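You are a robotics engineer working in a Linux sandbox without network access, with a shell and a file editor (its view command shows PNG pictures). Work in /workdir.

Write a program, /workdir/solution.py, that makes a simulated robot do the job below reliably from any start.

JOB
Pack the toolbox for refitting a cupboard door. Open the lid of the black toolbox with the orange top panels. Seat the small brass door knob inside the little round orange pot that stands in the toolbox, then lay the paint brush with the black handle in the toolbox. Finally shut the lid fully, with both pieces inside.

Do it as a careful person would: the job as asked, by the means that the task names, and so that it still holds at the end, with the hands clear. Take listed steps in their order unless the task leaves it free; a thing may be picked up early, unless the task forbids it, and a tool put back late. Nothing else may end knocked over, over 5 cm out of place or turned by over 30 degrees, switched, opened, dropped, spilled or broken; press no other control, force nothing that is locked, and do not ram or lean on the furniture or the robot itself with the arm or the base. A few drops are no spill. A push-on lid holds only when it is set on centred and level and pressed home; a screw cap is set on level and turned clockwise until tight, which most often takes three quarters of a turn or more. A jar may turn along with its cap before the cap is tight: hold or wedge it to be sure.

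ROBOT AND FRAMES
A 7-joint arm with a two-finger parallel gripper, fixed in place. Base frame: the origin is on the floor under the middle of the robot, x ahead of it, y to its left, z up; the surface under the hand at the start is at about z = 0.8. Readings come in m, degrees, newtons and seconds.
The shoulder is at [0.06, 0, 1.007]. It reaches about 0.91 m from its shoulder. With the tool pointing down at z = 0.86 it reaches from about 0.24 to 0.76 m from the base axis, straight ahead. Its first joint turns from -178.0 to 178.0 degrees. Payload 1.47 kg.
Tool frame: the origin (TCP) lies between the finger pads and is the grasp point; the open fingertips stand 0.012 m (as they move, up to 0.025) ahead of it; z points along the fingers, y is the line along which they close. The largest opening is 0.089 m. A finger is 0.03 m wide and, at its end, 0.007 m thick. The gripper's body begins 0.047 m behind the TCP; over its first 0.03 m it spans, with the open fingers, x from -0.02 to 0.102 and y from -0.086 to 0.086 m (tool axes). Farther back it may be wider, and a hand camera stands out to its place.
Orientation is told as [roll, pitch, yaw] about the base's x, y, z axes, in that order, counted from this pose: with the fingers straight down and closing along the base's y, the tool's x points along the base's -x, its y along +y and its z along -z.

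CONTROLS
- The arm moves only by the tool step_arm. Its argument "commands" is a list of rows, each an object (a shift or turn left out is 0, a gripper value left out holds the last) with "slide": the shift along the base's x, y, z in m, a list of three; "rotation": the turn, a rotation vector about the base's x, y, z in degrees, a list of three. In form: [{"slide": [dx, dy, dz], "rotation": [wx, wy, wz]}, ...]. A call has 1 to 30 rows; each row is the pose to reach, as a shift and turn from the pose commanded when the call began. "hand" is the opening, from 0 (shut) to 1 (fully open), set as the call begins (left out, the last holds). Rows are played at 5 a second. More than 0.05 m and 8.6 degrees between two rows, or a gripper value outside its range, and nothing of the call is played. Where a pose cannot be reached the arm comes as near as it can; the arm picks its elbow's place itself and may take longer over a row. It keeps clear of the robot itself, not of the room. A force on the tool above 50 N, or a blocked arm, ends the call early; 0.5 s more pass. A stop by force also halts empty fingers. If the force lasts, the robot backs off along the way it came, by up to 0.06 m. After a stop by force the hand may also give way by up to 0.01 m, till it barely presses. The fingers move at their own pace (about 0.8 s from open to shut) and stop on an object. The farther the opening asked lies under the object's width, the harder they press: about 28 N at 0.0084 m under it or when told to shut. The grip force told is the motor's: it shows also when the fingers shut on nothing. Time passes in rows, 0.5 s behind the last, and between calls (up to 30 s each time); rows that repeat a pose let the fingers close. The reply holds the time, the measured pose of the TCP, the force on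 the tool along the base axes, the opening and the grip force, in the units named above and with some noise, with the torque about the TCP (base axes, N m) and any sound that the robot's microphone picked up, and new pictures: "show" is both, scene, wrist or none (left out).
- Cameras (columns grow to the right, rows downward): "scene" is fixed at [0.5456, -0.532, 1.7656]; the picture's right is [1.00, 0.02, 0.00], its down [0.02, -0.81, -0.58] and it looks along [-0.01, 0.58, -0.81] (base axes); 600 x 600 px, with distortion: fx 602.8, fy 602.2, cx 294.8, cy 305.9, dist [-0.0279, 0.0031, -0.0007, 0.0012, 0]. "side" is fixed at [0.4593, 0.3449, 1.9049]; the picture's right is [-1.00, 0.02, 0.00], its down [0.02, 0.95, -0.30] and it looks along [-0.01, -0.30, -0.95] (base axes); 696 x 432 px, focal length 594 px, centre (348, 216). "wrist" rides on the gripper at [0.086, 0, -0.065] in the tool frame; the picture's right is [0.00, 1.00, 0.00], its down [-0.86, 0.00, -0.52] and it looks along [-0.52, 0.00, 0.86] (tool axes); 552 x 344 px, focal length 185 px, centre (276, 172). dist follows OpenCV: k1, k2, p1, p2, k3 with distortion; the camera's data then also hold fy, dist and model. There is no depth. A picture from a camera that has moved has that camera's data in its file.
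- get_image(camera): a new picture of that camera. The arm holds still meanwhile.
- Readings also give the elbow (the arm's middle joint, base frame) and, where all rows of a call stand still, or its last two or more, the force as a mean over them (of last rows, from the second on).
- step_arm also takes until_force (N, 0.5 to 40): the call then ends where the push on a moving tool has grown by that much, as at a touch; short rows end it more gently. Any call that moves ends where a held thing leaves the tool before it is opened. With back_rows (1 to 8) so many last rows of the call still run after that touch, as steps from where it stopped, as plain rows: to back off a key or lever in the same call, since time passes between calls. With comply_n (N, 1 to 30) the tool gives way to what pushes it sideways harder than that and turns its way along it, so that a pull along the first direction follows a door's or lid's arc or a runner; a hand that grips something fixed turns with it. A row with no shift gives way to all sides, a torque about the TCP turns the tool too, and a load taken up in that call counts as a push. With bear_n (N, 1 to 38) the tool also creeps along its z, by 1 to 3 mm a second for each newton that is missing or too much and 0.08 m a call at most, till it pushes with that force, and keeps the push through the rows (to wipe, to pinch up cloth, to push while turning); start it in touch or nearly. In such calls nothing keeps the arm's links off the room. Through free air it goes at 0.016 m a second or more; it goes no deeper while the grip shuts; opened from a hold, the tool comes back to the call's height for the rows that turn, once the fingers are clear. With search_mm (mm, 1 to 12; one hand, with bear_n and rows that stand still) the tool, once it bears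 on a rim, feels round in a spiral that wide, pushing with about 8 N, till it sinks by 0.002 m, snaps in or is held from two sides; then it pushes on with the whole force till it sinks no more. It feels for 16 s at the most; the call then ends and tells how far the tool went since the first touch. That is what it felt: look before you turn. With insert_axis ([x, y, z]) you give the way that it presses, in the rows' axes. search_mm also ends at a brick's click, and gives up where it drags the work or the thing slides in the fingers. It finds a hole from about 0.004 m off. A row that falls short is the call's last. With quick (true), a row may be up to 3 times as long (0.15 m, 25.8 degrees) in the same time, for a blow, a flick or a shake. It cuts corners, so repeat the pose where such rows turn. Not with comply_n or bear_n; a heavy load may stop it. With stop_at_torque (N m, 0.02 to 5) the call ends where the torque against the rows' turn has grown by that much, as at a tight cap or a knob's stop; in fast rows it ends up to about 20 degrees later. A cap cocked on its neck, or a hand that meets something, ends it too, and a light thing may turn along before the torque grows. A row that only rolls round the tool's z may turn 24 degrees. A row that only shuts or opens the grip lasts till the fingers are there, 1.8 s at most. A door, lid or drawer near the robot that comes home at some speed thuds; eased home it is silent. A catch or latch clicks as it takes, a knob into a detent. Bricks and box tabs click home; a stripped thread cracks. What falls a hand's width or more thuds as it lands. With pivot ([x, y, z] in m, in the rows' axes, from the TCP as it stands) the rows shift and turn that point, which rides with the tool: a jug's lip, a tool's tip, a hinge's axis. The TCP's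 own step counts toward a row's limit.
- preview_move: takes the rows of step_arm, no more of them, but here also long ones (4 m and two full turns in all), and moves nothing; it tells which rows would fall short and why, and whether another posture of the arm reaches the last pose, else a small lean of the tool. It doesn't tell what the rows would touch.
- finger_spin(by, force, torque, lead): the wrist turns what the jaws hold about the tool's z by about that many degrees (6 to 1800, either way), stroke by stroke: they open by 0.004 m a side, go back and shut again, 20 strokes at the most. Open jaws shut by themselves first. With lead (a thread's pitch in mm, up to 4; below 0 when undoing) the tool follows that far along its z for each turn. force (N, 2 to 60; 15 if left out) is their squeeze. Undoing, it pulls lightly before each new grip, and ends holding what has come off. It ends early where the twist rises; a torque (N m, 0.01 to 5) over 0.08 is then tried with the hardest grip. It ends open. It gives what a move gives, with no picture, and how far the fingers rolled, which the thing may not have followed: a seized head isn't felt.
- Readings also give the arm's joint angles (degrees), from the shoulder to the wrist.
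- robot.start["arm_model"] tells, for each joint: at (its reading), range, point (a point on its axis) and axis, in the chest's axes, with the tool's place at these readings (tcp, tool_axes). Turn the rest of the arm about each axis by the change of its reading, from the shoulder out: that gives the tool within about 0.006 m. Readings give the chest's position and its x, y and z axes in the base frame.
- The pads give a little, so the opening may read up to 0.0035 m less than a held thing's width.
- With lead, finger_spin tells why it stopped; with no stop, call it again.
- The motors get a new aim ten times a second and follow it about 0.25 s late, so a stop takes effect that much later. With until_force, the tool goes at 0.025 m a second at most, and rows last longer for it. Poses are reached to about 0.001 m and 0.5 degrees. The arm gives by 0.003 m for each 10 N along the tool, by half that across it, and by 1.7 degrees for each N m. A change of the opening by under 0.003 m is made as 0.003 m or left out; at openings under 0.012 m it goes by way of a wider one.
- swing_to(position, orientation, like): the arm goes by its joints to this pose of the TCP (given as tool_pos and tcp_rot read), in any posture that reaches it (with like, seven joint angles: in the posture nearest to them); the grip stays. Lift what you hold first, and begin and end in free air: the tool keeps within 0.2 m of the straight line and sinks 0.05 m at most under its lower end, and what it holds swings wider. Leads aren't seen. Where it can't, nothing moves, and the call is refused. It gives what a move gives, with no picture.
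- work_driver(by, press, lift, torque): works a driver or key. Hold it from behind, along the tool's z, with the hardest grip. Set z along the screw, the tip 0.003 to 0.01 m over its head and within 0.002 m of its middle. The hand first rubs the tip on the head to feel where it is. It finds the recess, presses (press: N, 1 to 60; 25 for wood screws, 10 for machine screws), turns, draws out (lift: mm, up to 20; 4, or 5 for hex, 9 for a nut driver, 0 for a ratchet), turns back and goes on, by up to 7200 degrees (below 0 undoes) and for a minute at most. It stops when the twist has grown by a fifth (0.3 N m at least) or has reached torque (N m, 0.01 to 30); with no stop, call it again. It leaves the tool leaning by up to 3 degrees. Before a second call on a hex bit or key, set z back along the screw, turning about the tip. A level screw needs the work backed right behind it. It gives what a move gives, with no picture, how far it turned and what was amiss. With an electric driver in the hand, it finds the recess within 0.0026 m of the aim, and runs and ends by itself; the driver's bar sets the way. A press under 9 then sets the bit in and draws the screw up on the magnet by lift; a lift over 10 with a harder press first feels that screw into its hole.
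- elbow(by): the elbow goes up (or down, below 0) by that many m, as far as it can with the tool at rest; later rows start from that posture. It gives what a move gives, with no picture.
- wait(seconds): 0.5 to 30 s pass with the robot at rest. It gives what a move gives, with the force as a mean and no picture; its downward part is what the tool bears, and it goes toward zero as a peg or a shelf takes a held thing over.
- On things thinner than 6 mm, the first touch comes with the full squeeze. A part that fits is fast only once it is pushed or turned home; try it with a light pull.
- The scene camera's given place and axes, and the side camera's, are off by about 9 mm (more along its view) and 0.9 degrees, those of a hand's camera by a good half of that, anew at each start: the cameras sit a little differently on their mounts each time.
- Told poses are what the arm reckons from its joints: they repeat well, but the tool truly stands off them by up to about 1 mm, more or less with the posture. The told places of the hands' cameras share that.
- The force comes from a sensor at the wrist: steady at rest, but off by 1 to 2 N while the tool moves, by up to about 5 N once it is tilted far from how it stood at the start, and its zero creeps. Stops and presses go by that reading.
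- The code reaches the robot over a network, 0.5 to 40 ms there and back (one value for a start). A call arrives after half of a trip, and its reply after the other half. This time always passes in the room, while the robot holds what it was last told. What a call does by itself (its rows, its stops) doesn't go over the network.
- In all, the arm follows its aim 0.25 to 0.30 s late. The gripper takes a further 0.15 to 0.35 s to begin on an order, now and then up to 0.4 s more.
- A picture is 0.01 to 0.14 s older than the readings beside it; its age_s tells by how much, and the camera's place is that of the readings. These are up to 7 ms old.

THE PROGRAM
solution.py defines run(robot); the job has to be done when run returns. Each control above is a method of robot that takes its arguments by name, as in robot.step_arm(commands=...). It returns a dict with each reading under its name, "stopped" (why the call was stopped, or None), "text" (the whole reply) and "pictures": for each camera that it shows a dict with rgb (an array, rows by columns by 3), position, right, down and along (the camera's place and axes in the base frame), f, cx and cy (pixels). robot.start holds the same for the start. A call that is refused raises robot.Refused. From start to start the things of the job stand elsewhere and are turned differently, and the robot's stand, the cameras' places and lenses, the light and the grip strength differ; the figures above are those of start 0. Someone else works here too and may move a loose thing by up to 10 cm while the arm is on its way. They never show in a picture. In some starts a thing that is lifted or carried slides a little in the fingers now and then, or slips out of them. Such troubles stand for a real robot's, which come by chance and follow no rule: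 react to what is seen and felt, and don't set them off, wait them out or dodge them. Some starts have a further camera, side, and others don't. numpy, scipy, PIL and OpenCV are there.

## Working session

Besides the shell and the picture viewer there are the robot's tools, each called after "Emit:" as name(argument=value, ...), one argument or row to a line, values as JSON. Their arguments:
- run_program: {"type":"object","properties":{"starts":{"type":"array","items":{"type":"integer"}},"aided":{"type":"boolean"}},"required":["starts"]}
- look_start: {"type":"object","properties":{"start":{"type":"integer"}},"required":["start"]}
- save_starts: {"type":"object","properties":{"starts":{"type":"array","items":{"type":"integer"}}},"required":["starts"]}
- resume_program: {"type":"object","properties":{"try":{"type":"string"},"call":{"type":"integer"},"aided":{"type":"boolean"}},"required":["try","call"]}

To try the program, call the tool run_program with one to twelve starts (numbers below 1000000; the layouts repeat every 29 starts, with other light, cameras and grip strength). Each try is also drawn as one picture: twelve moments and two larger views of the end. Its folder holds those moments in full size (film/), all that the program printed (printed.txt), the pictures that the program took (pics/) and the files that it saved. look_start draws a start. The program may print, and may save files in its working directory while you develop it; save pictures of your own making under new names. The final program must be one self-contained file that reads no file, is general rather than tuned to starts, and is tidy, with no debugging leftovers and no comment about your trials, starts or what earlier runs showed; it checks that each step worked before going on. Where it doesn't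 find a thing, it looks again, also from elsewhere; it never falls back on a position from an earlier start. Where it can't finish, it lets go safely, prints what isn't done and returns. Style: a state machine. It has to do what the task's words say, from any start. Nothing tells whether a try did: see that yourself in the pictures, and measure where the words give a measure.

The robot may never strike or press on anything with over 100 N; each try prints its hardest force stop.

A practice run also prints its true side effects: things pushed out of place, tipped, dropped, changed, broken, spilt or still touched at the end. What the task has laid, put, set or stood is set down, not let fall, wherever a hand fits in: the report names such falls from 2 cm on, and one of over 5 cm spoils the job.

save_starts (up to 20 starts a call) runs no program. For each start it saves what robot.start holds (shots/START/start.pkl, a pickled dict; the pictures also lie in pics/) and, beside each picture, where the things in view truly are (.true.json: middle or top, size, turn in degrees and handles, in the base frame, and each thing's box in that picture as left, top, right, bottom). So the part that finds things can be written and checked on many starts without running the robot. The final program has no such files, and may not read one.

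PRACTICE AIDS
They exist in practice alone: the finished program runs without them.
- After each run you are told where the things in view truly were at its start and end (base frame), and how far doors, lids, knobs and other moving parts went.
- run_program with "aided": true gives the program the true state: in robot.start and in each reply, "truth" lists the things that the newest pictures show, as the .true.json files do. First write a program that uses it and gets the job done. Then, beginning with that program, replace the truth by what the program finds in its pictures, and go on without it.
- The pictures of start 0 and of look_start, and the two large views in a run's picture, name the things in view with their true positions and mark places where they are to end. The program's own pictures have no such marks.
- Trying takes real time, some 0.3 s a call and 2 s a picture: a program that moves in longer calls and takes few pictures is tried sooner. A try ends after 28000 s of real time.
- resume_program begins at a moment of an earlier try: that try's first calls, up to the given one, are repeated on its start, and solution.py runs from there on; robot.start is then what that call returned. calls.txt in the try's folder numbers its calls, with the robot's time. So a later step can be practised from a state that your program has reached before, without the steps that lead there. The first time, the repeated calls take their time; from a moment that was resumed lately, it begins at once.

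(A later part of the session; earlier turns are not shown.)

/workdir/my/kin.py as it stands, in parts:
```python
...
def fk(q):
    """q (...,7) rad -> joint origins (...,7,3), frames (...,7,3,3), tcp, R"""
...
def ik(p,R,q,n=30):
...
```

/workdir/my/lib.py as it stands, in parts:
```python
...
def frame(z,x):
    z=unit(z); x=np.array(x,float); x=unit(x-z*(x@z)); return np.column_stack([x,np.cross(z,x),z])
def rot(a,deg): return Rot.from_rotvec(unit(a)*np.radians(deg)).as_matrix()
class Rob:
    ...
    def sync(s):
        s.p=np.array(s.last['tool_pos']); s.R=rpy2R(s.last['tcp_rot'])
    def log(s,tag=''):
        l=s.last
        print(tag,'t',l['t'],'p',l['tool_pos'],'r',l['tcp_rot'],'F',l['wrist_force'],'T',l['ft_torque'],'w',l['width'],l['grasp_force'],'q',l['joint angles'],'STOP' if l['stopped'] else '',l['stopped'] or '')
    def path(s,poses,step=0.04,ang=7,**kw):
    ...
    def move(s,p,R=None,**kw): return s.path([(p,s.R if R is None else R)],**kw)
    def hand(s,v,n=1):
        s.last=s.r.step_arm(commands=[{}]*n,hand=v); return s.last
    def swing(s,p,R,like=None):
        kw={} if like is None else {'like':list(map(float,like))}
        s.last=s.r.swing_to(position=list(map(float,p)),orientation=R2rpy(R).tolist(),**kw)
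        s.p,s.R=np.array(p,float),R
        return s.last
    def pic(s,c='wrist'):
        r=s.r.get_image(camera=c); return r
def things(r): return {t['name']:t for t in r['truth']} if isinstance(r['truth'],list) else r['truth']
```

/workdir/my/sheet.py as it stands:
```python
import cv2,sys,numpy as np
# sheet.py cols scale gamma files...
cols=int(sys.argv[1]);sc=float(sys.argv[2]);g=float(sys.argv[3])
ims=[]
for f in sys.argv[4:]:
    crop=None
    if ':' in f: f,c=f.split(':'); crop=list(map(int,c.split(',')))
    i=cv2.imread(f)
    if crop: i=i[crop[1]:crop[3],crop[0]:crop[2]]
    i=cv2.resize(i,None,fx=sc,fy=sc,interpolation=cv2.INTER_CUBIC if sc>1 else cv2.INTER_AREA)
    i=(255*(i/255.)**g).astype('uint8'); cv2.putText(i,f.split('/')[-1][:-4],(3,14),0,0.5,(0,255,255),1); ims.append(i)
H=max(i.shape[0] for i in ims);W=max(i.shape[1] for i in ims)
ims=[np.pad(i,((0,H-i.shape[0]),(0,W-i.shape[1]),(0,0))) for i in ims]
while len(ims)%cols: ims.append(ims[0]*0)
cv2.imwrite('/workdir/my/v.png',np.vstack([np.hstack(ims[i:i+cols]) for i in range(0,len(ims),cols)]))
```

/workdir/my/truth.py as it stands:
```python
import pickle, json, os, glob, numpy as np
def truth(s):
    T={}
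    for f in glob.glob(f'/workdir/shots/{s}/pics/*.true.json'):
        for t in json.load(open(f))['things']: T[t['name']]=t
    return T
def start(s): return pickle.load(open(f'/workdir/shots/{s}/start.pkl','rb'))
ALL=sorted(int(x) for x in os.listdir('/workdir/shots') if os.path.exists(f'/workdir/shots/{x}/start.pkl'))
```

View /workdir/my/v.png

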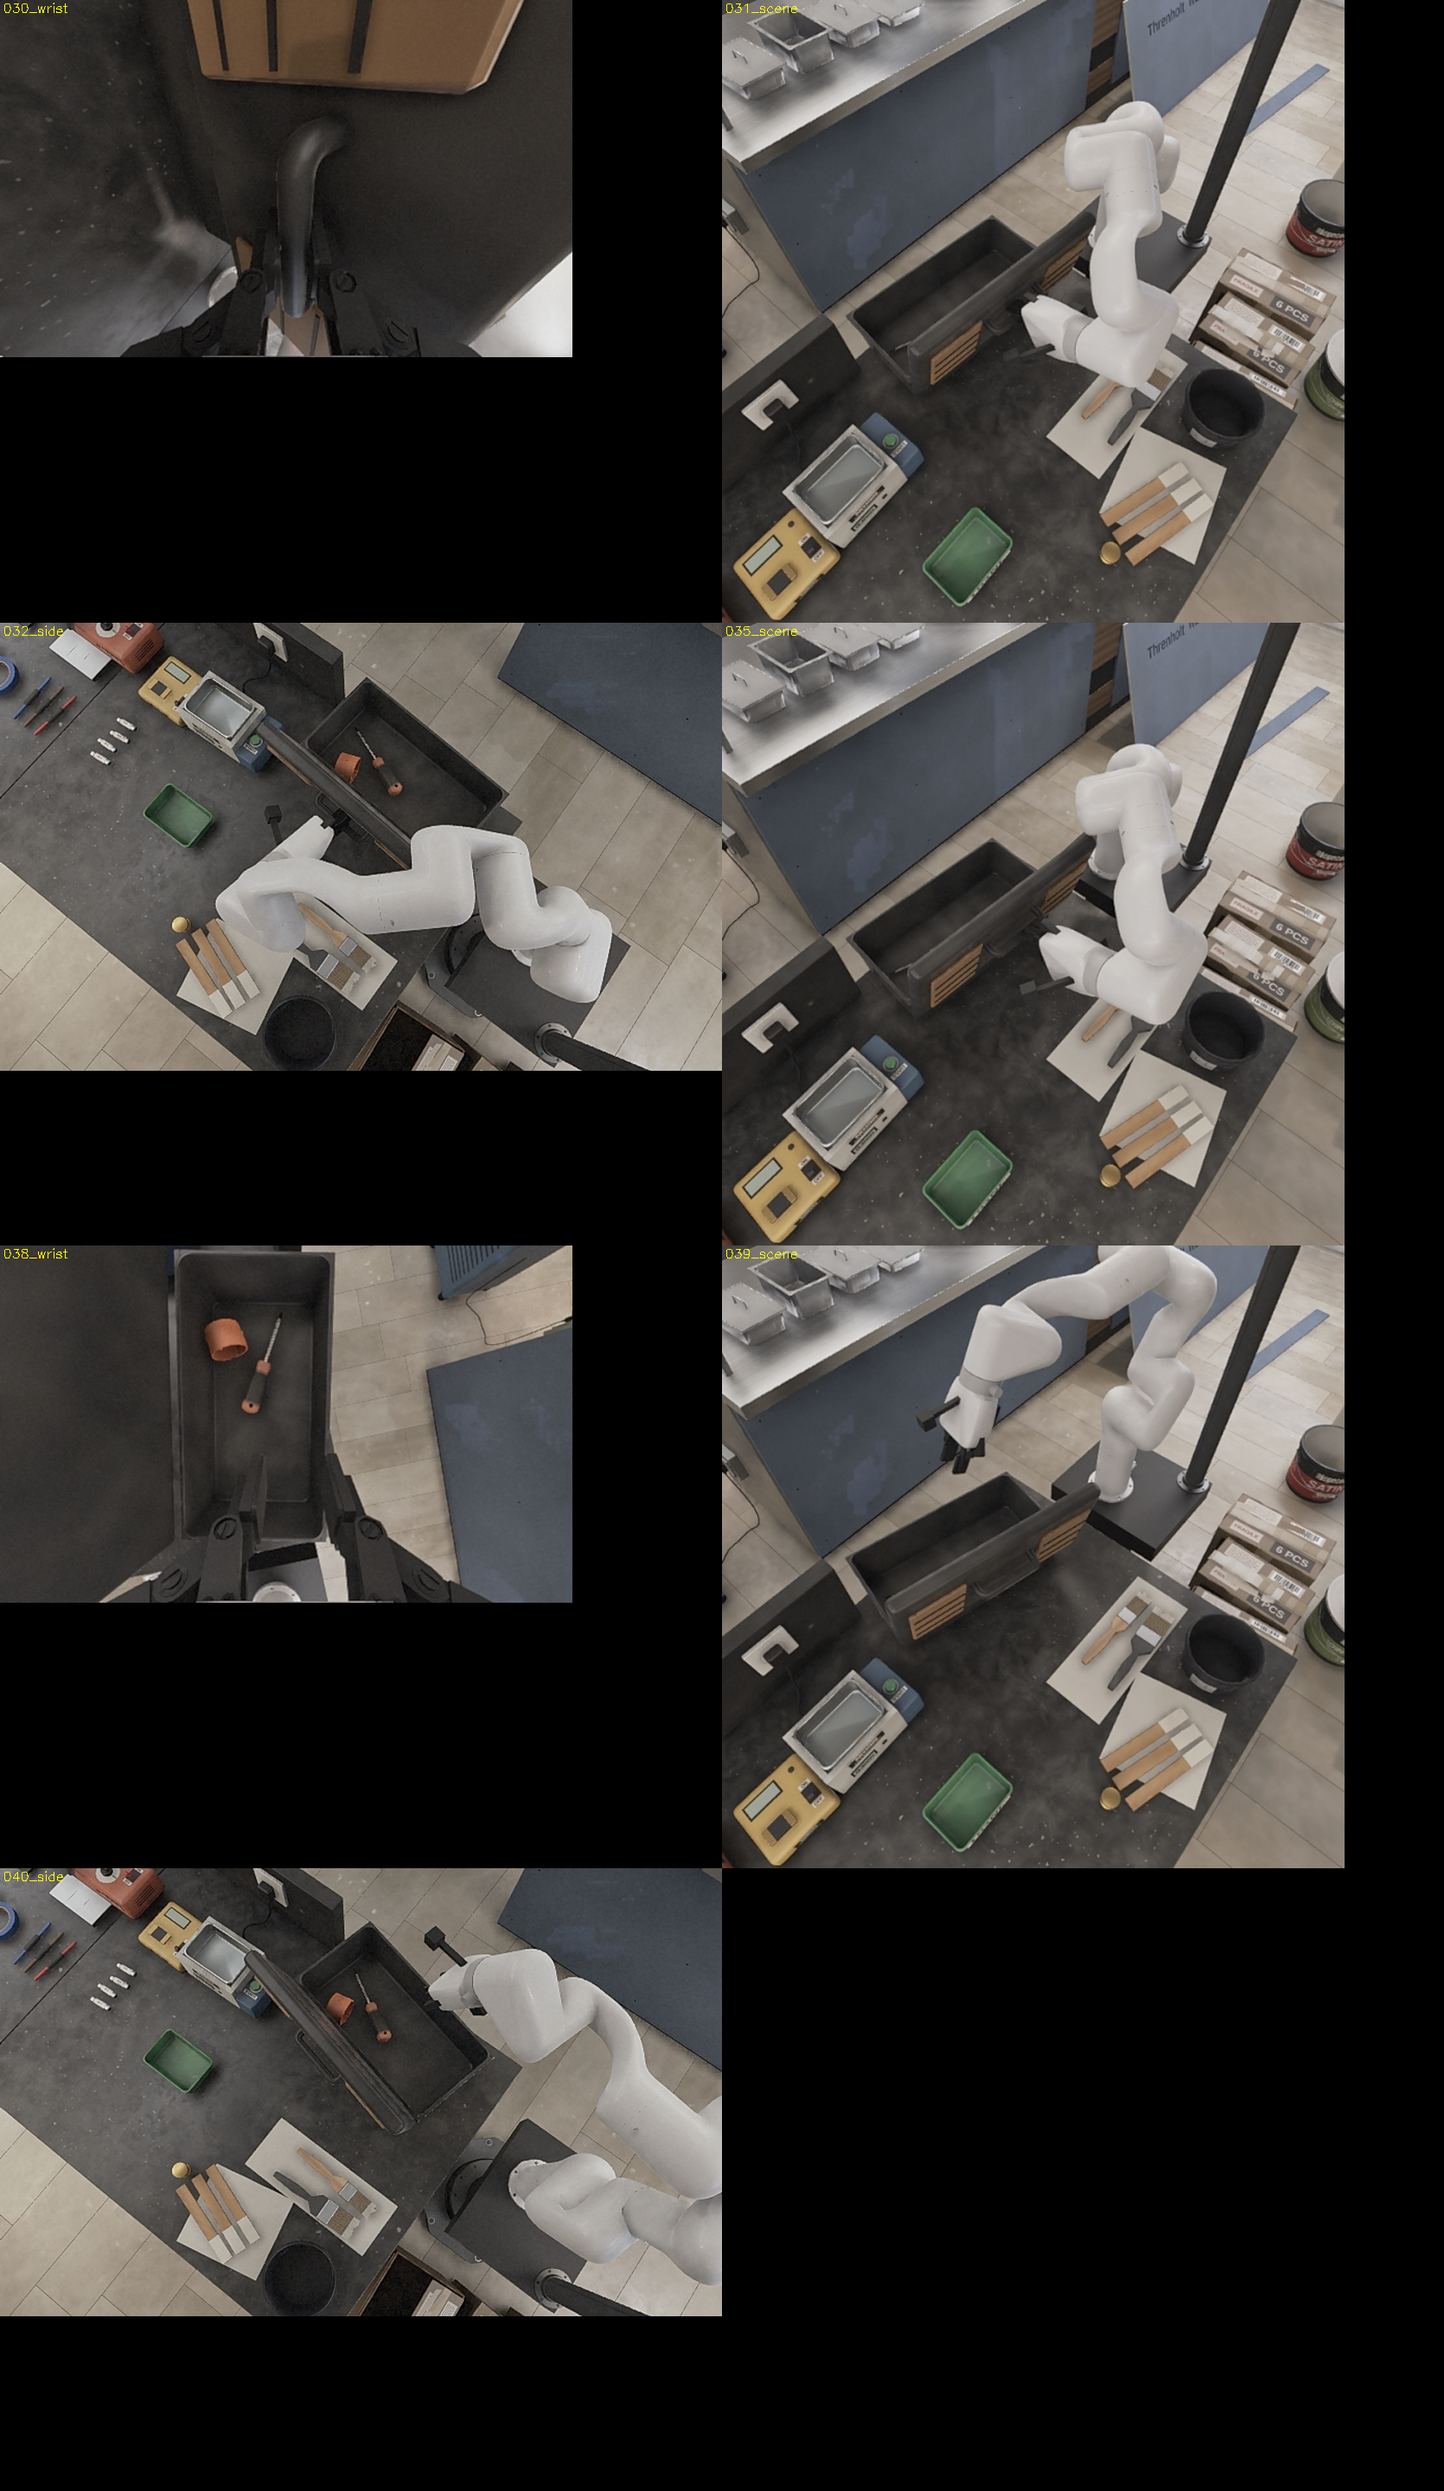

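```bash
cd /workdir/runs/005_start2 && grep -o "'back box': {[^}]*}" printed.txt; grep -o "'toolbox': {[^}]*}" printed.txt; ls film; cd /workdir/my; python3 -c "
from truth import *
for s in ALL:
    T=truth(s)
    if 'back box' in T: print(s,T['back box'],T['toolbox']['yaw'])
"; python3 sheet.py 4 0.7 0.7 $(ls ../runs/005_start2/film/* | head -12)
```

```text
'back box': {'name': 'back box', 'centre': [0.665, -0.05, 0.838], 'size': [0.068, 0.063, 0.044], 'yaw': 103.0, 'tilt': 89, 'foot_top_z': [0.794, 0.881]}
'back box': {'name': 'back box', 'centre': [0.687, -0.048, 0.837], 'size': [0.068, 0.063, 0.044], 'yaw': 95.0, 'tilt': 89, 'foot_top_z': [0.794, 0.881]}
'toolbox': {'name': 'toolbox', 'centre': [0.543, -0.104, 0.857], 'size': [0.426, 0.226, 0.115], 'yaw': -5.0, 'tilt': 0, 'foot_top_z': [0.8, 0.915]}
'toolbox': {'name': 'toolbox', 'centre': [0.559, -0.084, 0.857], 'size': [0.426, 0.226, 0.115], 'yaw': -13.0, 'tilt': 0, 'foot_top_z': [0.8, 0.915]}
00_0s.png
01_6s.png
02_6s.png
03_11s.png
04_17s.png
05_22s.png
06_22s.png
07_24s.png
08_26s.png
09_30s.png
10_30s.png
11_30s.png
3 {'name': 'back box', 'centre': [0.58, -0.163, 0.828], 'size': [0.068, 0.063, 0.044], 'yaw': -80.0, 'tilt': 0, 'foot_top_z': [0.806, 0.85], 'box': [289, 402, 321, 409]} 10.0
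7 {'name': 'back box', 'centre': [0.354, -0.446, 0.828], 'size': [0.068, 0.063, 0.044], 'yaw': 172.0, 'tilt': 0, 'foot_top_z': [0.806, 0.85], 'box': [203, 404, 236, 412]} -98.0
28 {'name': 'back box', 'centre': [0.734, 0.006, 0.828], 'size': [0.068, 0.063, 0.044], 'yaw': -80.0, 'tilt': 0, 'foot_top_z': [0.806, 0.85], 'box': [379, 387, 410, 391]} 10.0
32 {'name': 'back box', 'centre': [0.58, -0.163, 0.828], 'size': [0.068, 0.063, 0.044], 'yaw': -80.0, 'tilt': 0, 'foot_top_z': [0.806, 0.85], 'box': [310, 393, 342, 399]} 10.0
```

View /workdir/my/v.png

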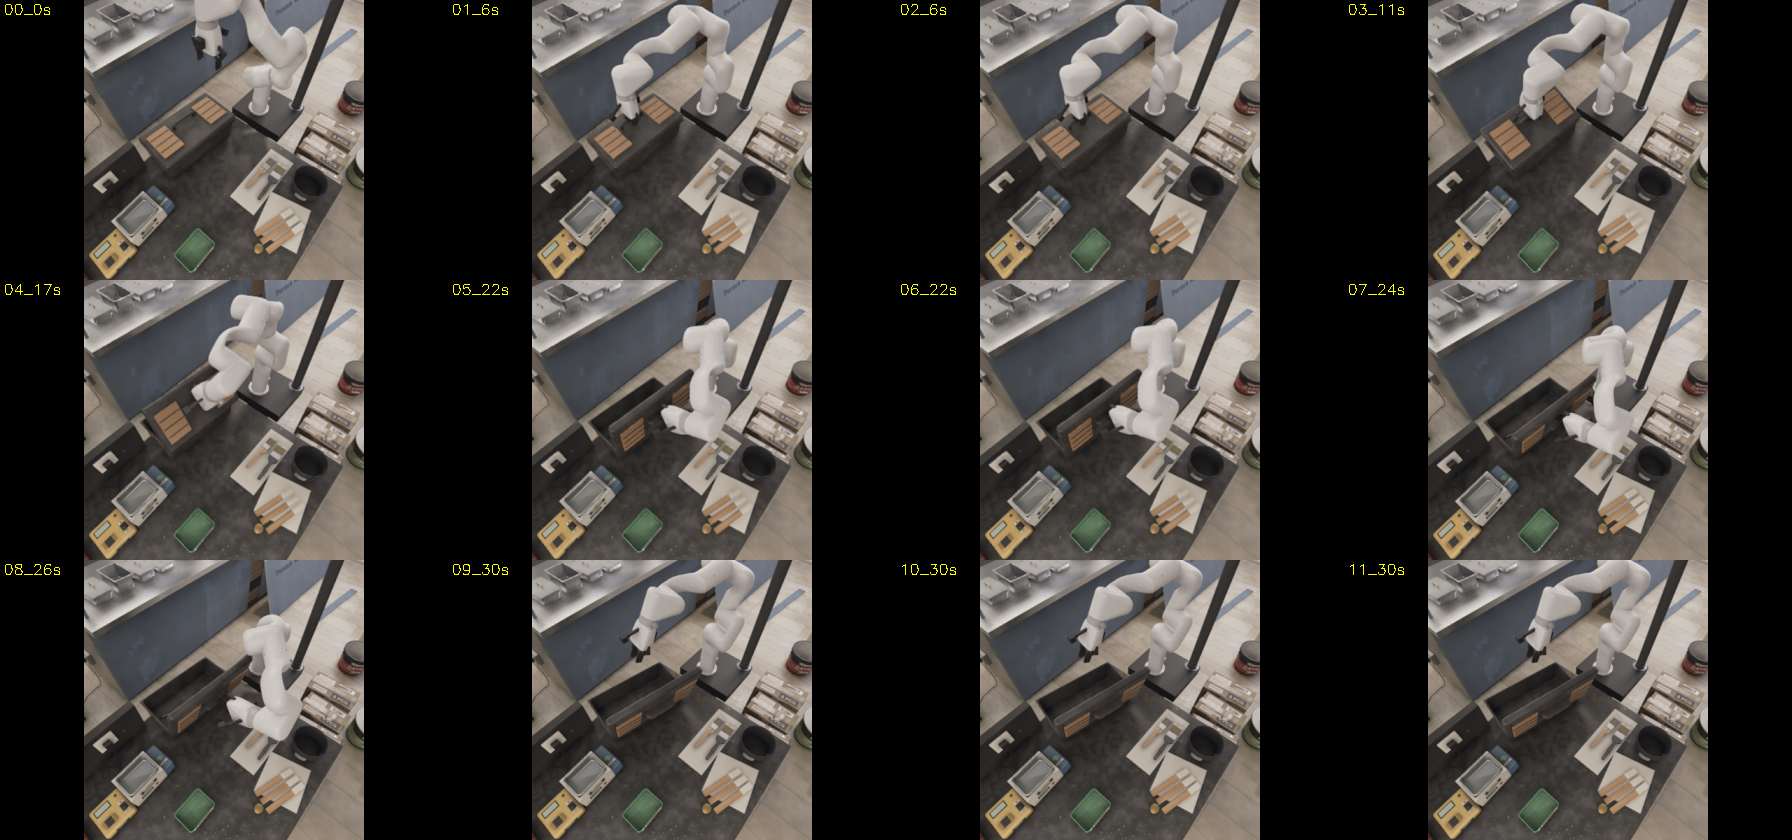

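```bash
cd /workdir && cat > solution.py <<'E'
import sys,os,json
sys.path.insert(0,'/workdir/my')
from lib import *
import kin
def run(robot):
    b=Rob(robot); T=things(robot.start); L=T['toolbox lid']; B=T['toolbox']
    h=np.array(L['handles'][0]); pv=np.array(L['pivot']); up=np.array([0,0,1.])
    y=np.radians(B['yaw']); X=np.array([np.cos(y),np.sin(y),0]); Y=np.cross(up,X); ax=-X
    q0=np.radians(robot.start['joint angles'])
    az=np.arctan2(h[1],h[0]-.06); best=None
    for amax in (40,30,20,12):
        C=[(al,be,fl,k) for al in (-30,-15,0,15,30,45) for be in (-45,-30,-15,0,15,30,45) for fl in (1,-1) for k in (-90,90) if al-amax>-58]
        Rs=np.array([frame(rot(ax,al)@(-up*np.cos(np.radians(be))+X*np.sin(np.radians(be))),X*fl) for al,be,fl,k in C])
        q=np.radians([[np.degrees(az),0,0,90,0,90,k] for al,be,fl,k in C])
        qa,e=kin.ik(h-Rs[:,:,2]*0.05,Rs,q,80); q,e2=kin.ik(h,Rs,qa,20); q,e3=kin.ik(pv+rot(ax,amax)@(h-pv),Rs,q,30)
        cost=np.array([abs(al-amax/2)+abs(be)+(100 if be*fl<0 else 0) for al,be,fl,k in C])+1e5*(e+e2+e3)+30*np.abs(qa[:,6])+1000*(np.minimum(q[:,3],qa[:,3])<0.6)
        i=np.argmin(cost)
        if cost[i]<500: break
    R=Rs[i]
    b.swing(h-R[:,2]*0.05+up*0.0,R,np.degrees(qa[i]))
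    b.hand(0.45); b.move(h); b.hand(0)
    b.path([(pv+rot(ax,a)@(h-pv),R) for a in np.linspace(0,amax,9)[1:]])
    out={'F':b.last['wrist_force']}
    for c in ('scene','side','wrist'):
        for t in b.pic(c)['truth']:
            d=np.array(t['centre'])-B['centre']
            if abs(d@X)<0.22 and abs(d@Y)<0.12 and not t['name'].startswith('toolbox'):
                out[t['name']]=[round(d@X,3),round(d@Y,3),t['centre'][2],(t['yaw']-B['yaw'])%360,t['tilt']]
    open('/workdir/my/inside.txt','a').write(os.getcwd()[-8:]+' %d '%amax+json.dumps(out)+'\n')
    b.path([(pv+rot(ax,a)@(h-pv),R) for a in np.linspace(amax,0,9)[1:]])
    b.hand(0.45); b.move(h-R[:,2]*0.05)
E
```

```text
(no output)
```

Emit:
run_program(
  starts=[0,1,2,4,6,8,9,10,11,12,13,14],
  aided=true,
)

```text
start 0: the program ran to its end; ended at 14 s after 11 calls; force stops 0; side effects: none; picture: runs/006_start0/film.png
truly, at the start (base frame, m): toolbox lid middle [0.685, -0.025, 0.935], turned to -0.0 degrees (shut 0.0, open 105.0); cupboard knob middle [0.334, 0.272, 0.817], turned 109.0 degrees; paint brush middle [0.455, -0.041, 0.808], turned -88.0 degrees; toolbox middle [0.685, -0.025, 0.857], turned -90.0 degrees; paint kettle middle [0.317, -0.12, 0.843], turned 180.0 degrees
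truly, at the end (base frame, m): toolbox lid middle [0.688, -0.025, 0.935], turned to -0.0 degrees (shut 0.0, open 105.0); cupboard knob middle [0.334, 0.272, 0.817], turned 109.0 degrees; back box middle [0.684, -0.15, 0.828], turned -180.0 degrees; paint brush middle [0.455, -0.041, 0.808], turned -88.0 degrees; toolbox middle [0.688, -0.025, 0.857], turned -90.0 degrees; cross screwdriver middle [0.688, 0.045, 0.821], turned -90.0 degrees; paint brush middle [0.52, -0.051, 0.808], turned -93.0 degrees; paper strip middle [0.493, -0.03, 0.8], its own corners [[0.561, 0.14, 0.8], [0.426, 0.14, 0.8], [0.425, -0.2, 0.8], [0.56, -0.2, 0.8]], 100% lying open; ultrasonic bath start button middle [0.77, 0.313, 0.881], slid to -0.0 (shut 0.0, open 0.004); paint kettle middle [0.317, -0.12, 0.843], turned 180.0 degrees; stirring stick middle [0.34, 0.105, 0.803], turned -109.0 degrees; paper sheet middle [0.315, 0.075, 0.8], its own corners [[0.387, 0.192, 0.8], [0.201, 0.153, 0.8], [0.242, -0.042, 0.8], [0.428, -0.003, 0.801]], 100% lying open; stirring stick middle [0.304, 0.117, 0.803], turned -109.0 degrees
truly, parts that move: toolbox lid turns from 0 (shut) to 105 (open) degrees: -0 at the start, -0 to 38.2 on the way, -0 at the end; ultrasonic bath start button slides from 0 (shut) to 4 (open) mm: -0 at the start, -0 to -0 on the way, -0 at the end

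start 1: the program ran to its end; ended at 15 s after 11 calls; force stops 0; side effects: none; picture: runs/006_start1/film.png
truly, at the start (base frame, m): toolbox lid middle [0.798, -0.053, 0.935], turned to -0.0 degrees (shut 0.0, open 105.0); cupboard knob middle [0.373, 0.373, 0.817], turned 18.0 degrees; paint brush middle [0.455, -0.041, 0.808], turned -88.0 degrees; toolbox middle [0.798, -0.053, 0.857], turned 90.0 degrees
truly, at the end (base frame, m): toolbox lid middle [0.798, -0.053, 0.935], turned to -0.0 degrees (shut 0.0, open 105.0); cupboard knob middle [0.373, 0.373, 0.817], turned 18.0 degrees; paint brush middle [0.455, -0.041, 0.808], turned -88.0 degrees; toolbox middle [0.798, -0.053, 0.857], turned 90.0 degrees; paint brush middle [0.52, -0.051, 0.808], turned -93.0 degrees; paper strip middle [0.493, -0.03, 0.8], its own corners [[0.561, 0.14, 0.8], [0.426, 0.14, 0.8], [0.425, -0.2, 0.8], [0.56, -0.2, 0.8]], 100% lying open; ultrasonic bath start button middle [0.77, 0.313, 0.881], slid to -0.0 (shut 0.0, open 0.004)
truly, parts that move: toolbox lid turns from 0 (shut) to 105 (open) degrees: -0 at the start, -0 to 38.1 on the way, -0 at the end; ultrasonic bath start button slides from 0 (shut) to 4 (open) mm: -0 at the start, -0 to -0 on the way, -0 at the end

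start 2: the program ran to its end; ended at 14 s after 11 calls; force stops 0; side effects: none; picture: runs/006_start2/film.png
truly, at the start (base frame, m): toolbox lid middle [0.543, -0.104, 0.935], turned to -0.0 degrees (shut 0.0, open 105.0); cupboard knob middle [0.741, 0.47, 0.817], turned -3.0 degrees; paint brush middle [0.459, 0.345, 0.808], turned -178.0 degrees; toolbox middle [0.543, -0.104, 0.857], turned -5.0 degrees
truly, at the end (base frame, m): toolbox lid middle [0.543, -0.104, 0.935], turned to -0.0 degrees (shut 0.0, open 105.0); cupboard knob middle [0.741, 0.47, 0.817], turned -3.0 degrees; paint brush middle [0.459, 0.345, 0.808], turned -178.0 degrees; toolbox middle [0.543, -0.103, 0.857], turned -5.0 degrees; ultrasonic bath start button middle [0.864, 0.037, 0.881], slid to -0.0 (shut 0.0, open 0.004); ultrasonic bath plug middle [0.97, -0.158, 0.93], turned -180.0 degrees
truly, parts that move: toolbox lid turns from 0 (shut) to 105 (open) degrees: -0 at the start, -0 to 38.4 on the way, -0 at the end; ultrasonic bath start button slides from 0 (shut) to 4 (open) mm: -0 at the start, -0 to -0 on the way, -0 at the end

start 4: the program ran to its end; ended at 15 s after 11 calls; force stops 0; side effects: none; picture: runs/006_start4/film.png
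truly, at the start (base frame, m): toolbox lid middle [0.823, -0.092, 0.935], turned to -0.0 degrees (shut 0.0, open 105.0); cupboard knob middle [0.372, 0.298, 0.817], turned -173.0 degrees; paint brush middle [0.455, -0.041, 0.808], turned -88.0 degrees; toolbox middle [0.823, -0.092, 0.857], turned 164.0 degrees; stirring stick middle [0.34, 0.105, 0.803], turned -109.0 degrees; stirring stick middle [0.304, 0.117, 0.803], turned -109.0 degrees; paper sheet middle [0.315, 0.075, 0.8], its own corners [[0.387, 0.192, 0.8], [0.201, 0.153, 0.8], [0.242, -0.043, 0.8], [0.428, -0.003, 0.801]], 100% lying open; stirring stick middle [0.268, 0.129, 0.803], turned -107.0 degrees; paint kettle middle [0.317, -0.12, 0.843], turned 180.0 degrees
truly, at the end (base frame, m): toolbox lid middle [0.822, -0.095, 0.935], turned to -0.0 degrees (shut 0.0, open 105.0); cupboard knob middle [0.372, 0.298, 0.817], turned -173.0 degrees; paint brush middle [0.455, -0.041, 0.808], turned -88.0 degrees; toolbox middle [0.822, -0.095, 0.857], turned 164.0 degrees; paint brush middle [0.52, -0.051, 0.808], turned -93.0 degrees; paper strip middle [0.493, -0.03, 0.8], its own corners [[0.561, 0.14, 0.8], [0.426, 0.14, 0.8], [0.425, -0.2, 0.8], [0.56, -0.2, 0.8]], 100% lying open; ultrasonic bath start button middle [0.77, 0.313, 0.881], slid to -0.0 (shut 0.0, open 0.004)
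truly, parts that move: toolbox lid turns from 0 (shut) to 105 (open) degrees: -0 at the start, -0 to 35 on the way, -0 at the end; ultrasonic bath start button slides from 0 (shut) to 4 (open) mm: -0 at the start, -0 to -0 on the way, -0 at the end

start 6: the program ran to its end; ended at 13 s after 11 calls; force stops 0; side effects: none; picture: runs/006_start6/film.png
truly, at the start (base frame, m): toolbox lid middle [0.357, -0.359, 0.935], turned to -0.0 degrees (shut 0.0, open 105.0); cupboard knob middle [0.799, -0.218, 0.817], turned -53.0 degrees; paint brush middle [0.649, -0.085, 0.808], turned -49.0 degrees; toolbox middle [0.357, -0.359, 0.857], turned -64.0 degrees
truly, at the end (base frame, m): toolbox lid middle [0.357, -0.358, 0.935], turned to -0.0 degrees (shut 0.0, open 105.0); cupboard knob middle [0.799, -0.218, 0.817], turned -53.0 degrees; paint brush middle [0.649, -0.085, 0.808], turned -49.0 degrees; toolbox middle [0.358, -0.358, 0.857], turned -64.0 degrees; ultrasonic bath start button middle [0.631, -0.518, 0.881], slid to -0.0 (shut 0.0, open 0.004); paint brush middle [0.55, -0.085, 0.808], turned 132.0 degrees; paper strip middle [0.585, -0.08, 0.8], its own corners [[0.657, -0.248, 0.8], [0.752, -0.153, 0.8], [0.512, 0.088, 0.8], [0.417, -0.007, 0.8]], 100% lying open; ultrasonic bath middle [0.682, -0.584, 0.855], turned 135.0 degrees
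truly, parts that move: toolbox lid turns from 0 (shut) to 105 (open) degrees: -0 at the start, -0 to 38.1 on the way, -0 at the end; ultrasonic bath start button slides from 0 (shut) to 4 (open) mm: -0 at the start, -0 to -0 on the way, -0 at the end

start 8: the program ran to its end; ended at 14 s after 11 calls; force stops 0; side effects: none; picture: runs/006_start8/film.png
truly, at the start (base frame, m): toolbox lid middle [0.315, -0.351, 0.935], turned to -0.0 degrees (shut 0.0, open 105.0); cupboard knob middle [0.898, -0.183, 0.817], turned -135.0 degrees; paint brush middle [0.606, -0.114, 0.808], turned 132.0 degrees; toolbox middle [0.315, -0.351, 0.857], turned -167.0 degrees
truly, at the end (base frame, m): toolbox lid middle [0.315, -0.351, 0.935], turned to -0.0 degrees (shut 0.0, open 105.0); cupboard knob middle [0.898, -0.183, 0.817], turned -135.0 degrees; paint brush middle [0.606, -0.114, 0.808], turned 132.0 degrees; toolbox middle [0.315, -0.352, 0.857], turned -167.0 degrees; paint brush middle [0.515, -0.12, 0.808], turned 132.0 degrees; ultrasonic bath start button middle [0.596, -0.554, 0.881], slid to -0.0 (shut 0.0, open 0.004); paper strip middle [0.549, -0.115, 0.8], its own corners [[0.622, -0.283, 0.8], [0.717, -0.188, 0.8], [0.477, 0.053, 0.8], [0.381, -0.043, 0.8]], 100% lying open
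truly, parts that move: toolbox lid turns from 0 (shut) to 105 (open) degrees: -0 at the start, -0 to 38.6 on the way, -0 at the end; ultrasonic bath start button slides from 0 (shut) to 4 (open) mm: -0 at the start, -0 to -0 on the way, -0 at the end

start 9: the program ran to its end; ended at 16 s after 11 calls; force stops 0; side effects: none; picture: runs/006_start9/film.png
truly, at the start (base frame, m): toolbox lid middle [0.821, -0.069, 0.935], turned to -0.0 degrees (shut 0.0, open 105.0); cupboard knob middle [0.298, 0.324, 0.817], turned 88.0 degrees; paint brush middle [0.455, -0.041, 0.808], turned -88.0 degrees; toolbox middle [0.821, -0.068, 0.857], turned 40.0 degrees
truly, at the end (base frame, m): toolbox lid middle [0.827, -0.073, 0.935], turned to -0.0 degrees (shut 0.0, open 105.0); cupboard knob middle [0.298, 0.324, 0.817], turned 88.0 degrees; paint brush middle [0.455, -0.041, 0.808], turned -88.0 degrees; toolbox middle [0.826, -0.072, 0.857], turned 40.0 degrees; paint brush middle [0.52, -0.051, 0.808], turned -93.0 degrees; paper strip middle [0.493, -0.03, 0.8], its own corners [[0.561, 0.14, 0.8], [0.426, 0.14, 0.8], [0.425, -0.2, 0.8], [0.56, -0.2, 0.8]], 100% lying open; ultrasonic bath start button middle [0.77, 0.313, 0.881], slid to -0.0 (shut 0.0, open 0.004)
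truly, parts that move: toolbox lid turns from 0 (shut) to 105 (open) degrees: -0 at the start, -0 to 35.4 on the way, -0 at the end; ultrasonic bath start button slides from 0 (shut) to 4 (open) mm: -0 at the start, -0 to -0 on the way, -0 at the end

start 10: the program ran to its end; ended at 15 s after 11 calls; force stops 0; side effects: none; picture: runs/006_start10/film.png
truly, at the start (base frame, m): toolbox lid middle [0.43, 0.33, 0.935], turned to -0.0 degrees (shut 0.0, open 105.0); cupboard knob middle [0.863, -0.028, 0.817], turned -139.0 degrees; paint brush middle [0.806, 0.308, 0.808], turned 94.0 degrees; toolbox middle [0.43, 0.33, 0.857], turned 78.0 degrees; ultrasonic bath plug middle [0.292, -0.12, 0.93], turned 90.0 degrees; ultrasonic bath start button middle [0.48, 0.037, 0.881], slid to -0.0 (shut 0.0, open 0.004)
truly, at the end (base frame, m): toolbox lid middle [0.431, 0.331, 0.935], turned to -0.0 degrees (shut 0.0, open 105.0); cupboard knob middle [0.863, -0.028, 0.817], turned -139.0 degrees; back box middle [0.461, 0.452, 0.828], turned -12.0 degrees; paint brush middle [0.806, 0.308, 0.808], turned 94.0 degrees; toolbox middle [0.431, 0.331, 0.857], turned 78.0 degrees; ultrasonic bath start button middle [0.48, 0.037, 0.881], slid to -0.0 (shut 0.0, open 0.004); paint brush middle [0.73, 0.401, 0.808], turned 87.0 degrees; paper strip middle [0.757, 0.38, 0.8], its own corners [[0.689, 0.21, 0.8], [0.824, 0.21, 0.8], [0.825, 0.55, 0.8], [0.69, 0.55, 0.8]], 100% lying open; ultrasonic bath middle [0.47, -0.045, 0.855], turned 90.0 degrees
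truly, parts that move: toolbox lid turns from 0 (shut) to 105 (open) degrees: -0 at the start, -0 to 38.3 on the way, -0 at the end; ultrasonic bath start button slides from 0 (shut) to 4 (open) mm: -0 at the start, -0 to -0 on the way, -0 at the end

start 11: the program ran to its end; ended at 13 s after 11 calls; force stops 0; side effects: none; picture: runs/006_start11/film.png
truly, at the start (base frame, m): toolbox lid middle [0.455, 0.173, 0.935], turned to -0.0 degrees (shut 0.0, open 105.0); cupboard knob middle [0.914, -0.182, 0.817], turned -31.0 degrees; paint brush middle [0.804, 0.306, 0.808], turned -89.0 degrees; toolbox middle [0.455, 0.173, 0.857], turned 111.0 degrees
truly, at the end (base frame, m): toolbox lid middle [0.455, 0.173, 0.935], turned to -0.0 degrees (shut 0.0, open 105.0); cupboard knob middle [0.914, -0.182, 0.817], turned -31.0 degrees; back box middle [0.415, 0.292, 0.828], turned 21.0 degrees; paint brush middle [0.804, 0.306, 0.808], turned -89.0 degrees; toolbox middle [0.455, 0.173, 0.857], turned 111.0 degrees; cross screwdriver middle [0.48, 0.108, 0.821], turned 111.0 degrees; paint brush middle [0.73, 0.201, 0.808], turned 87.0 degrees; ultrasonic bath start button middle [0.48, -0.163, 0.881], slid to -0.0 (shut 0.0, open 0.004); paper strip middle [0.757, 0.18, 0.8], its own corners [[0.689, 0.01, 0.8], [0.824, 0.01, 0.8], [0.825, 0.35, 0.8], [0.69, 0.35, 0.8]], 100% lying open
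truly, parts that move: toolbox lid turns from 0 (shut) to 105 (open) degrees: -0 at the start, -0 to 38.4 on the way, -0 at the end; ultrasonic bath start button slides from 0 (shut) to 4 (open) mm: -0 at the start, -0 to -0 on the way, -0 at the end

start 12: the program ran to its end; ended at 16 s after 11 calls; force stops 0; side effects: none; picture: runs/006_start12/film.png
truly, at the start (base frame, m): toolbox lid middle [0.731, -0.072, 0.935], turned to -0.0 degrees (shut 0.0, open 105.0); cupboard knob middle [0.404, 0.161, 0.817], turned -138.0 degrees; paint brush middle [0.446, -0.179, 0.808], turned -87.0 degrees; toolbox middle [0.731, -0.072, 0.857], turned 100.0 degrees
truly, at the end (base frame, m): toolbox lid middle [0.73, -0.072, 0.935], turned to -0.0 degrees (shut 0.0, open 105.0); cupboard knob middle [0.404, 0.161, 0.817], turned -138.0 degrees; paint brush middle [0.446, -0.179, 0.808], turned -87.0 degrees; toolbox middle [0.73, -0.072, 0.857], turned 100.0 degrees; ultrasonic bath start button middle [0.77, 0.213, 0.881], slid to -0.0 (shut 0.0, open 0.004); paint brush middle [0.52, -0.151, 0.808], turned -93.0 degrees; paper strip middle [0.493, -0.13, 0.8], its own corners [[0.561, 0.04, 0.8], [0.426, 0.04, 0.8], [0.425, -0.3, 0.8], [0.56, -0.3, 0.8]], 100% lying open; ultrasonic bath middle [0.78, 0.295, 0.855], turned -90.0 degrees
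truly, parts that move: toolbox lid turns from 0 (shut) to 105 (open) degrees: -0 at the start, -0 to 38 on the way, -0 at the end; ultrasonic bath start button slides from 0 (shut) to 4 (open) mm: -0 at the start, -0 to -0 on the way, -0 at the end

start 13: the program ran to its end; ended at 13 s after 11 calls; force stops 0; side effects: none; picture: runs/006_start13/film.png
truly, at the start (base frame, m): toolbox lid middle [0.456, -0.256, 0.935], turned to -0.0 degrees (shut 0.0, open 105.0); cupboard knob middle [0.838, -0.188, 0.817], turned 172.0 degrees; paint brush middle [0.687, 0.033, 0.808], turned -41.0 degrees; toolbox middle [0.456, -0.255, 0.857], turned -68.0 degrees
truly, at the end (base frame, m): toolbox lid middle [0.456, -0.256, 0.935], turned to -0.0 degrees (shut 0.0, open 105.0); cupboard knob middle [0.838, -0.188, 0.817], turned 172.0 degrees; paint brush middle [0.687, 0.033, 0.808], turned -41.0 degrees; toolbox middle [0.457, -0.255, 0.857], turned -68.0 degrees; paint brush middle [0.657, -0.049, 0.808], turned 132.0 degrees; ultrasonic bath start button middle [0.737, -0.483, 0.881], slid to -0.0 (shut 0.0, open 0.004); paper strip middle [0.691, -0.045, 0.8], its own corners [[0.763, -0.213, 0.8], [0.859, -0.117, 0.8], [0.618, 0.123, 0.8], [0.523, 0.028, 0.8]], 100% lying open
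truly, parts that move: toolbox lid turns from 0 (shut) to 105 (open) degrees: -0 at the start, -0 to 38.5 on the way, -0 at the end; ultrasonic bath start button slides from 0 (shut) to 4 (open) mm: -0 at the start, -0 to -0 on the way, -0 at the end

start 14: the program ran to its end; ended at 15 s after 11 calls; force stops 0; side effects: none; picture: runs/006_start14/film.png
truly, at the start (base frame, m): toolbox lid middle [0.6, -0.021, 0.935], turned to -0.0 degrees (shut 0.0, open 105.0); cupboard knob middle [0.62, -0.629, 0.817], turned 161.0 degrees; paint brush middle [0.839, -0.286, 0.808], turned 47.0 degrees; toolbox middle [0.6, -0.021, 0.857], turned 4.0 degrees
truly, at the end (base frame, m): toolbox lid middle [0.6, -0.022, 0.935], turned to -0.0 degrees (shut 0.0, open 105.0); cupboard knob middle [0.62, -0.629, 0.817], turned 161.0 degrees; back box middle [0.725, -0.017, 0.828], turned -86.0 degrees; paint brush middle [0.839, -0.286, 0.808], turned 47.0 degrees; toolbox middle [0.6, -0.021, 0.857], turned 4.0 degrees; cross screwdriver middle [0.53, -0.026, 0.821], turned 4.0 degrees; paint brush middle [0.8, -0.232, 0.808], turned 42.0 degrees; paper strip middle [0.804, -0.266, 0.8], its own corners [[0.636, -0.338, 0.8], [0.731, -0.434, 0.8], [0.972, -0.194, 0.8], [0.877, -0.098, 0.8]], 100% lying open; ultrasonic bath start button middle [0.366, -0.313, 0.881], slid to -0.0 (shut 0.0, open 0.004)
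truly, parts that move: toolbox lid turns from 0 (shut) to 105 (open) degrees: -0 at the start, -0 to 38.4 on the way, -0 at the end; ultrasonic bath start button slides from 0 (shut) to 4 (open) mm: -0 at the start, -0 to -0 on the way, -0 at the end
```

```bash
cat /workdir/my/inside.txt
```

```text
6_start4 40 {"F": [0.6, 6.2, 3.5], "back box": [0.126, -0.001, 0.828, 270.0, 0], "cross screwdriver": [-0.07, 0.003, 0.821, 0.0, 0]}
_start11 40 {"F": [4.2, 1.7, 1.3], "back box": [0.125, -0.005, 0.828, 270.0, 0], "cross screwdriver": [-0.07, -0.0, 0.821, 0.0, 0]}
6_start6 40 {"F": [-5.9, -1.5, 3.7], "back box": [0.125, -0.004, 0.828, 270.0, 0]}
_start10 40 {"F": [2.8, -4.6, -0.5], "back box": [0.125, -0.004, 0.828, 270.0, 0]}
6_start0 40 {"F": [-6.2, -0.4, 2.5], "back box": [0.125, -0.0, 0.828, 270.0, 0], "cross screwdriver": [-0.07, 0.004, 0.821, 0.0, 0]}
6_start8 40 {"F": [-2.8, 6.1, 4.0], "back box": [0.125, -0.004, 0.828, 270.0, 0], "cross screwdriver": [-0.07, 0.001, 0.821, 0.0, 0]}
_start13 40 {"F": [-6.2, 0.3, 3.0]}
_start14 40 {"F": [-3.5, -4.1, 0.3], "back box": [0.124, -0.005, 0.828, 270.0, 0], "cross screwdriver": [-0.071, -0.0, 0.821, 0.0, 0]}
_start12 40 {"F": [5.6, 0.7, 2.3], "back box": [0.125, -0.003, 0.828, 270.0, 0]}
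6_start2 40 {"F": [-2.1, -5.1, 1.0]}
6_start9 40 {"F": [2.9, -0.3, -12.3]}
6_start1 40 {"F": [4.8, -1.1, 1.7], "back box": [0.125, -0.005, 0.828, 270.0, 0], "cross screwdriver": [-0.07, -0.0, 0.821, 0.0, 0]}
```

```bash
cd /workdir && cat > solution.py <<'E'
import sys,os,json
sys.path.insert(0,'/workdir/my')
from lib import *
import kin
def run(robot):
    b=Rob(robot); T=things(robot.start); L=T['toolbox lid']; B=T['toolbox']
    h=np.array(L['handles'][0]); pv=np.array(L['pivot']); up=np.array([0,0,1.])
    y=np.radians(B['yaw']); X=np.array([np.cos(y),np.sin(y),0]); Y=np.cross(up,X); ax=-X
    R=frame(-up,X)
    b.swing(h+up*0.06,R,[0,0,0,90,0,90,0])
    b.hand(0.45); b.move(h); b.hand(0)
    def rep(tag):
        t=things(b.pic('side')); l=b.last
        print(tag,l['tool_pos'],l['tcp_rot'],l['wrist_force'],l['ft_torque'],l['width'],'box',t['toolbox']['centre'],t['toolbox']['yaw'],t['toolbox']['tilt'],'lid',t['toolbox lid']['now'])
    for i in range(3): b.move(b.p+Y*0.025,step=0.008); rep('+Y')
    for i in range(2): b.move(b.p-X*0.025,step=0.008); rep('-X')
    for i in range(2): b.move(b.p-Y*0.02,step=0.008); rep('-Y')
    for i in range(4): b.move(b.p,rot(up,12)@b.R,ang=3); rep('rot')
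    b.hand(0.45); b.move(b.p+up*0.06); rep('end')
E
```

```text
(no output)
```

Emit:
run_program(
  starts=[14],
  aided=true,
)

```text
start 14: the program ran to its end; ended at 27 s after 29 calls; force stops 0; side effects: toolbox was pushed out of place; picture: runs/007_start14/film.png
truly, at the start (base frame, m): toolbox lid middle [0.6, -0.021, 0.935], turned to -0.0 degrees (shut 0.0, open 105.0); cupboard knob middle [0.62, -0.629, 0.817], turned 161.0 degrees; paint brush middle [0.839, -0.286, 0.808], turned 47.0 degrees; toolbox middle [0.6, -0.021, 0.857], turned 4.0 degrees
truly, at the end (base frame, m): toolbox lid middle [0.534, 0.002, 0.935], turned to -0.0 degrees (shut 0.0, open 105.0); cupboard knob middle [0.62, -0.629, 0.817], turned 161.0 degrees; paint brush middle [0.839, -0.286, 0.808], turned 47.0 degrees; toolbox middle [0.533, 0.003, 0.857], turned 34.0 degrees; ultrasonic bath start button middle [0.366, -0.313, 0.881], slid to -0.0 (shut 0.0, open 0.004); paint brush middle [0.8, -0.232, 0.808], turned 42.0 degrees; paper strip middle [0.804, -0.266, 0.8], its own corners [[0.636, -0.338, 0.8], [0.731, -0.434, 0.8], [0.972, -0.194, 0.8], [0.877, -0.098, 0.8]], 100% lying open
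truly, parts that move: toolbox lid turns from 0 (shut) to 105 (open) degrees: -0 at the start, -0 to -0 on the way, -0 at the end; ultrasonic bath start button slides from 0 (shut) to 4 (open) mm: -0 at the start, -0 to -0 on the way, -0 at the end
+Y [0.6005, -0.0304, 0.9779] [0.2, 0.0, -176.3] [2.8, -4.3, 0.1] [-0.06, -0.01, -0.03] 0.0156 box [0.599, -0.002, 0.857] 3.0 0 lid 0.0
+Y [0.5993, -0.0048, 0.9777] [0.1, -0.1, -176.2] [0.8, -3.3, 0.3] [0.01, 0.17, -0.03] 0.0156 box [0.598, 0.023, 0.857] 3.0 0 lid -0.0
+Y [0.5972, 0.0203, 0.9776] [0.2, 0.0, -176.2] [0.5, -3.7, 1.0] [0.0, 0.23, -0.02] 0.0156 box [0.596, 0.049, 0.857] 3.0 0 lid -0.0
-X [0.5733, 0.0217, 0.9777] [0.1, 0.2, -176.2] [4.0, 0.3, -0.1] [0.02, -0.01, -0.13] 0.0156 box [0.572, 0.05, 0.857] 3.0 0 lid -0.0
-X [0.5483, 0.0203, 0.9775] [0.1, 0.2, -176.2] [4.8, 0.7, 0.0] [-0.01, 0.04, -0.15] 0.0156 box [0.547, 0.049, 0.857] 3.0 0 lid -0.0
-Y [0.5481, 0.0028, 0.9775] [0.0, 0.1, -175.6] [-0.6, 3.6, 0.4] [0.07, -0.03, 0.06] 0.0156 box [0.546, 0.031, 0.857] 4.0 0 lid -0.0
-Y [0.5498, -0.0167, 0.9775] [0.0, -0.1, -175.7] [-0.4, 3.8, 0.0] [0.03, -0.34, 0.01] 0.0156 box [0.548, 0.012, 0.857] 4.0 0 lid -0.0
rot [0.5505, -0.0196, 0.9775] [-0.1, -0.1, -165.1] [2.0, 0.9, 0.2] [0.06, 0.19, -0.59] 0.0163 box [0.544, 0.008, 0.857] 12.0 0 lid -0.0
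rot [0.5505, -0.0196, 0.9774] [0.0, -0.2, -153.9] [0.4, 1.4, 0.0] [-0.03, 0.05, -1.05] 0.0228 box [0.544, 0.008, 0.857] 13.0 0 lid -0.0
rot [0.5497, -0.0195, 0.9777] [-0.2, -0.2, -141.0] [0.7, 1.3, 0.1] [0.0, -0.01, -0.65] 0.0248 box [0.539, 0.007, 0.857] 22.0 0 lid -0.0
rot [0.5496, -0.0206, 0.9778] [-0.3, -0.1, -129.1] [-0.7, -0.3, 0.0] [0.03, -0.21, -0.64] 0.0248 box [0.533, 0.003, 0.857] 34.0 0 lid 0.0
end [0.5498, -0.0196, 1.0373] [-0.1, 0.0, -127.9] [-0.1, 0.1, -0.5] [-0.04, 0.01, 0.0] 0.0401 box [0.533, 0.003, 0.857] 34.0 0 lid -0.0
```

```bash
cd /workdir && ls . my runs && cat runs/007_start14/calls.txt | head -8
```

```text
.:
my
pics
runs
shots
solution.py
start0

my:
__pycache__
inside.txt
kin.py
kin0.py
lib.py
m0.png
m1.png
m2.png
sheet.py
truth.py
v.png

runs:
003_start17
004_start5
005_start2
006_start0
006_start1
006_start10
006_start11
006_start12
006_start13
006_start14
006_start2
006_start4
006_start6
006_start8
006_start9
007_start14
1 3.3 s swing_to
2 4.9 s step_arm
3 5.9 s step_arm
4 7.2 s step_arm
5 8.6 s step_arm
6 8.7 s get_image
7 10.1 s step_arm
8 10.1 s get_image
```

```bash
cd /workdir && cat >> my/lib.py <<'E'
import kin
def goq(b,qd):
    _,_,p,R=kin.fk(np.radians(qd)); b.swing(p,R,qd); return b.last
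def solve(p,R,q0=None,n=60):
    rng=np.random.default_rng(0); az=np.arctan2(p[1],p[0]-.06)
    s=np.radians([0,10,0,90,0,70,0])+rng.uniform(-1,1,(n,7))*np.radians([30,30,50,30,100,60,170]); s[:,0]+=az
    q,e=kin.ik(np.array(p),R,s,80); ref=np.radians([np.degrees(az),10,0,90,0,70,0]) if q0 is None else np.radians(q0)
    i=np.argmin(1e4*e+np.abs(q-ref).sum(1)); return np.degrees(q[i]),e[i]
def snap(b,c,store):
    r=b.pic(c); store.append(dict(cam=c,pic=r['pictures'][c],truth=r.get('truth'),q=b.last['joint angles'],p=b.last['tool_pos'],rpy=b.last['tcp_rot'],w=b.last['width']))
    pickle.dump(store,open('data.pkl','wb'))
E
cat > solution.py <<'E'
import sys,os,json
sys.path.insert(0,'/workdir/my')
from lib import *
def run(robot):
    b=Rob(robot); S=[]
    c=robot.start['pictures']['scene']; a,rt,dn=c['along'],c['right'],c['down']
    for z,x,hs in ((rt,-dn,(1,)),(rt,-a,(1,0.35,0)),(rt,a,(0.35,))):
        R=frame(z,x); p=c['position']+a*0.5+R[:,2]*0.14
        q,e=solve(p,R); b.swing(p,R,q); print(q,b.last['joint angles'],b.last['t'])
        for h in hs: b.hand(h); snap(b,'scene',S); snap(b,'wrist',S)
    b.hand(1)
    for q in ([0,45,0,30,0,30,0],[-20,30,0,60,90,60,0],[10,40,-90,70,0,60,0]):
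        goq(b,q); print(q,b.last['joint angles'],b.last['t']); snap(b,'scene',S); snap(b,'side',S)
    for (r,z,azs) in ((0.42,1.2,(-50,-25,0,25,50,70)),(0.64,1.2,(60,40,20,0,-20,-40))):
        for az in azs:
            u=np.array([np.cos(np.radians(az)),np.sin(np.radians(az)),0]); p=np.array([.06,0,z])+u*r
            R=frame(u*0.52-np.array([0,0,0.86]),u); q,e=solve(p,R); b.swing(p,R,q); print(q,b.last['joint angles'],b.last['t']); snap(b,'wrist',S)
E
```

```text
(no output)
```

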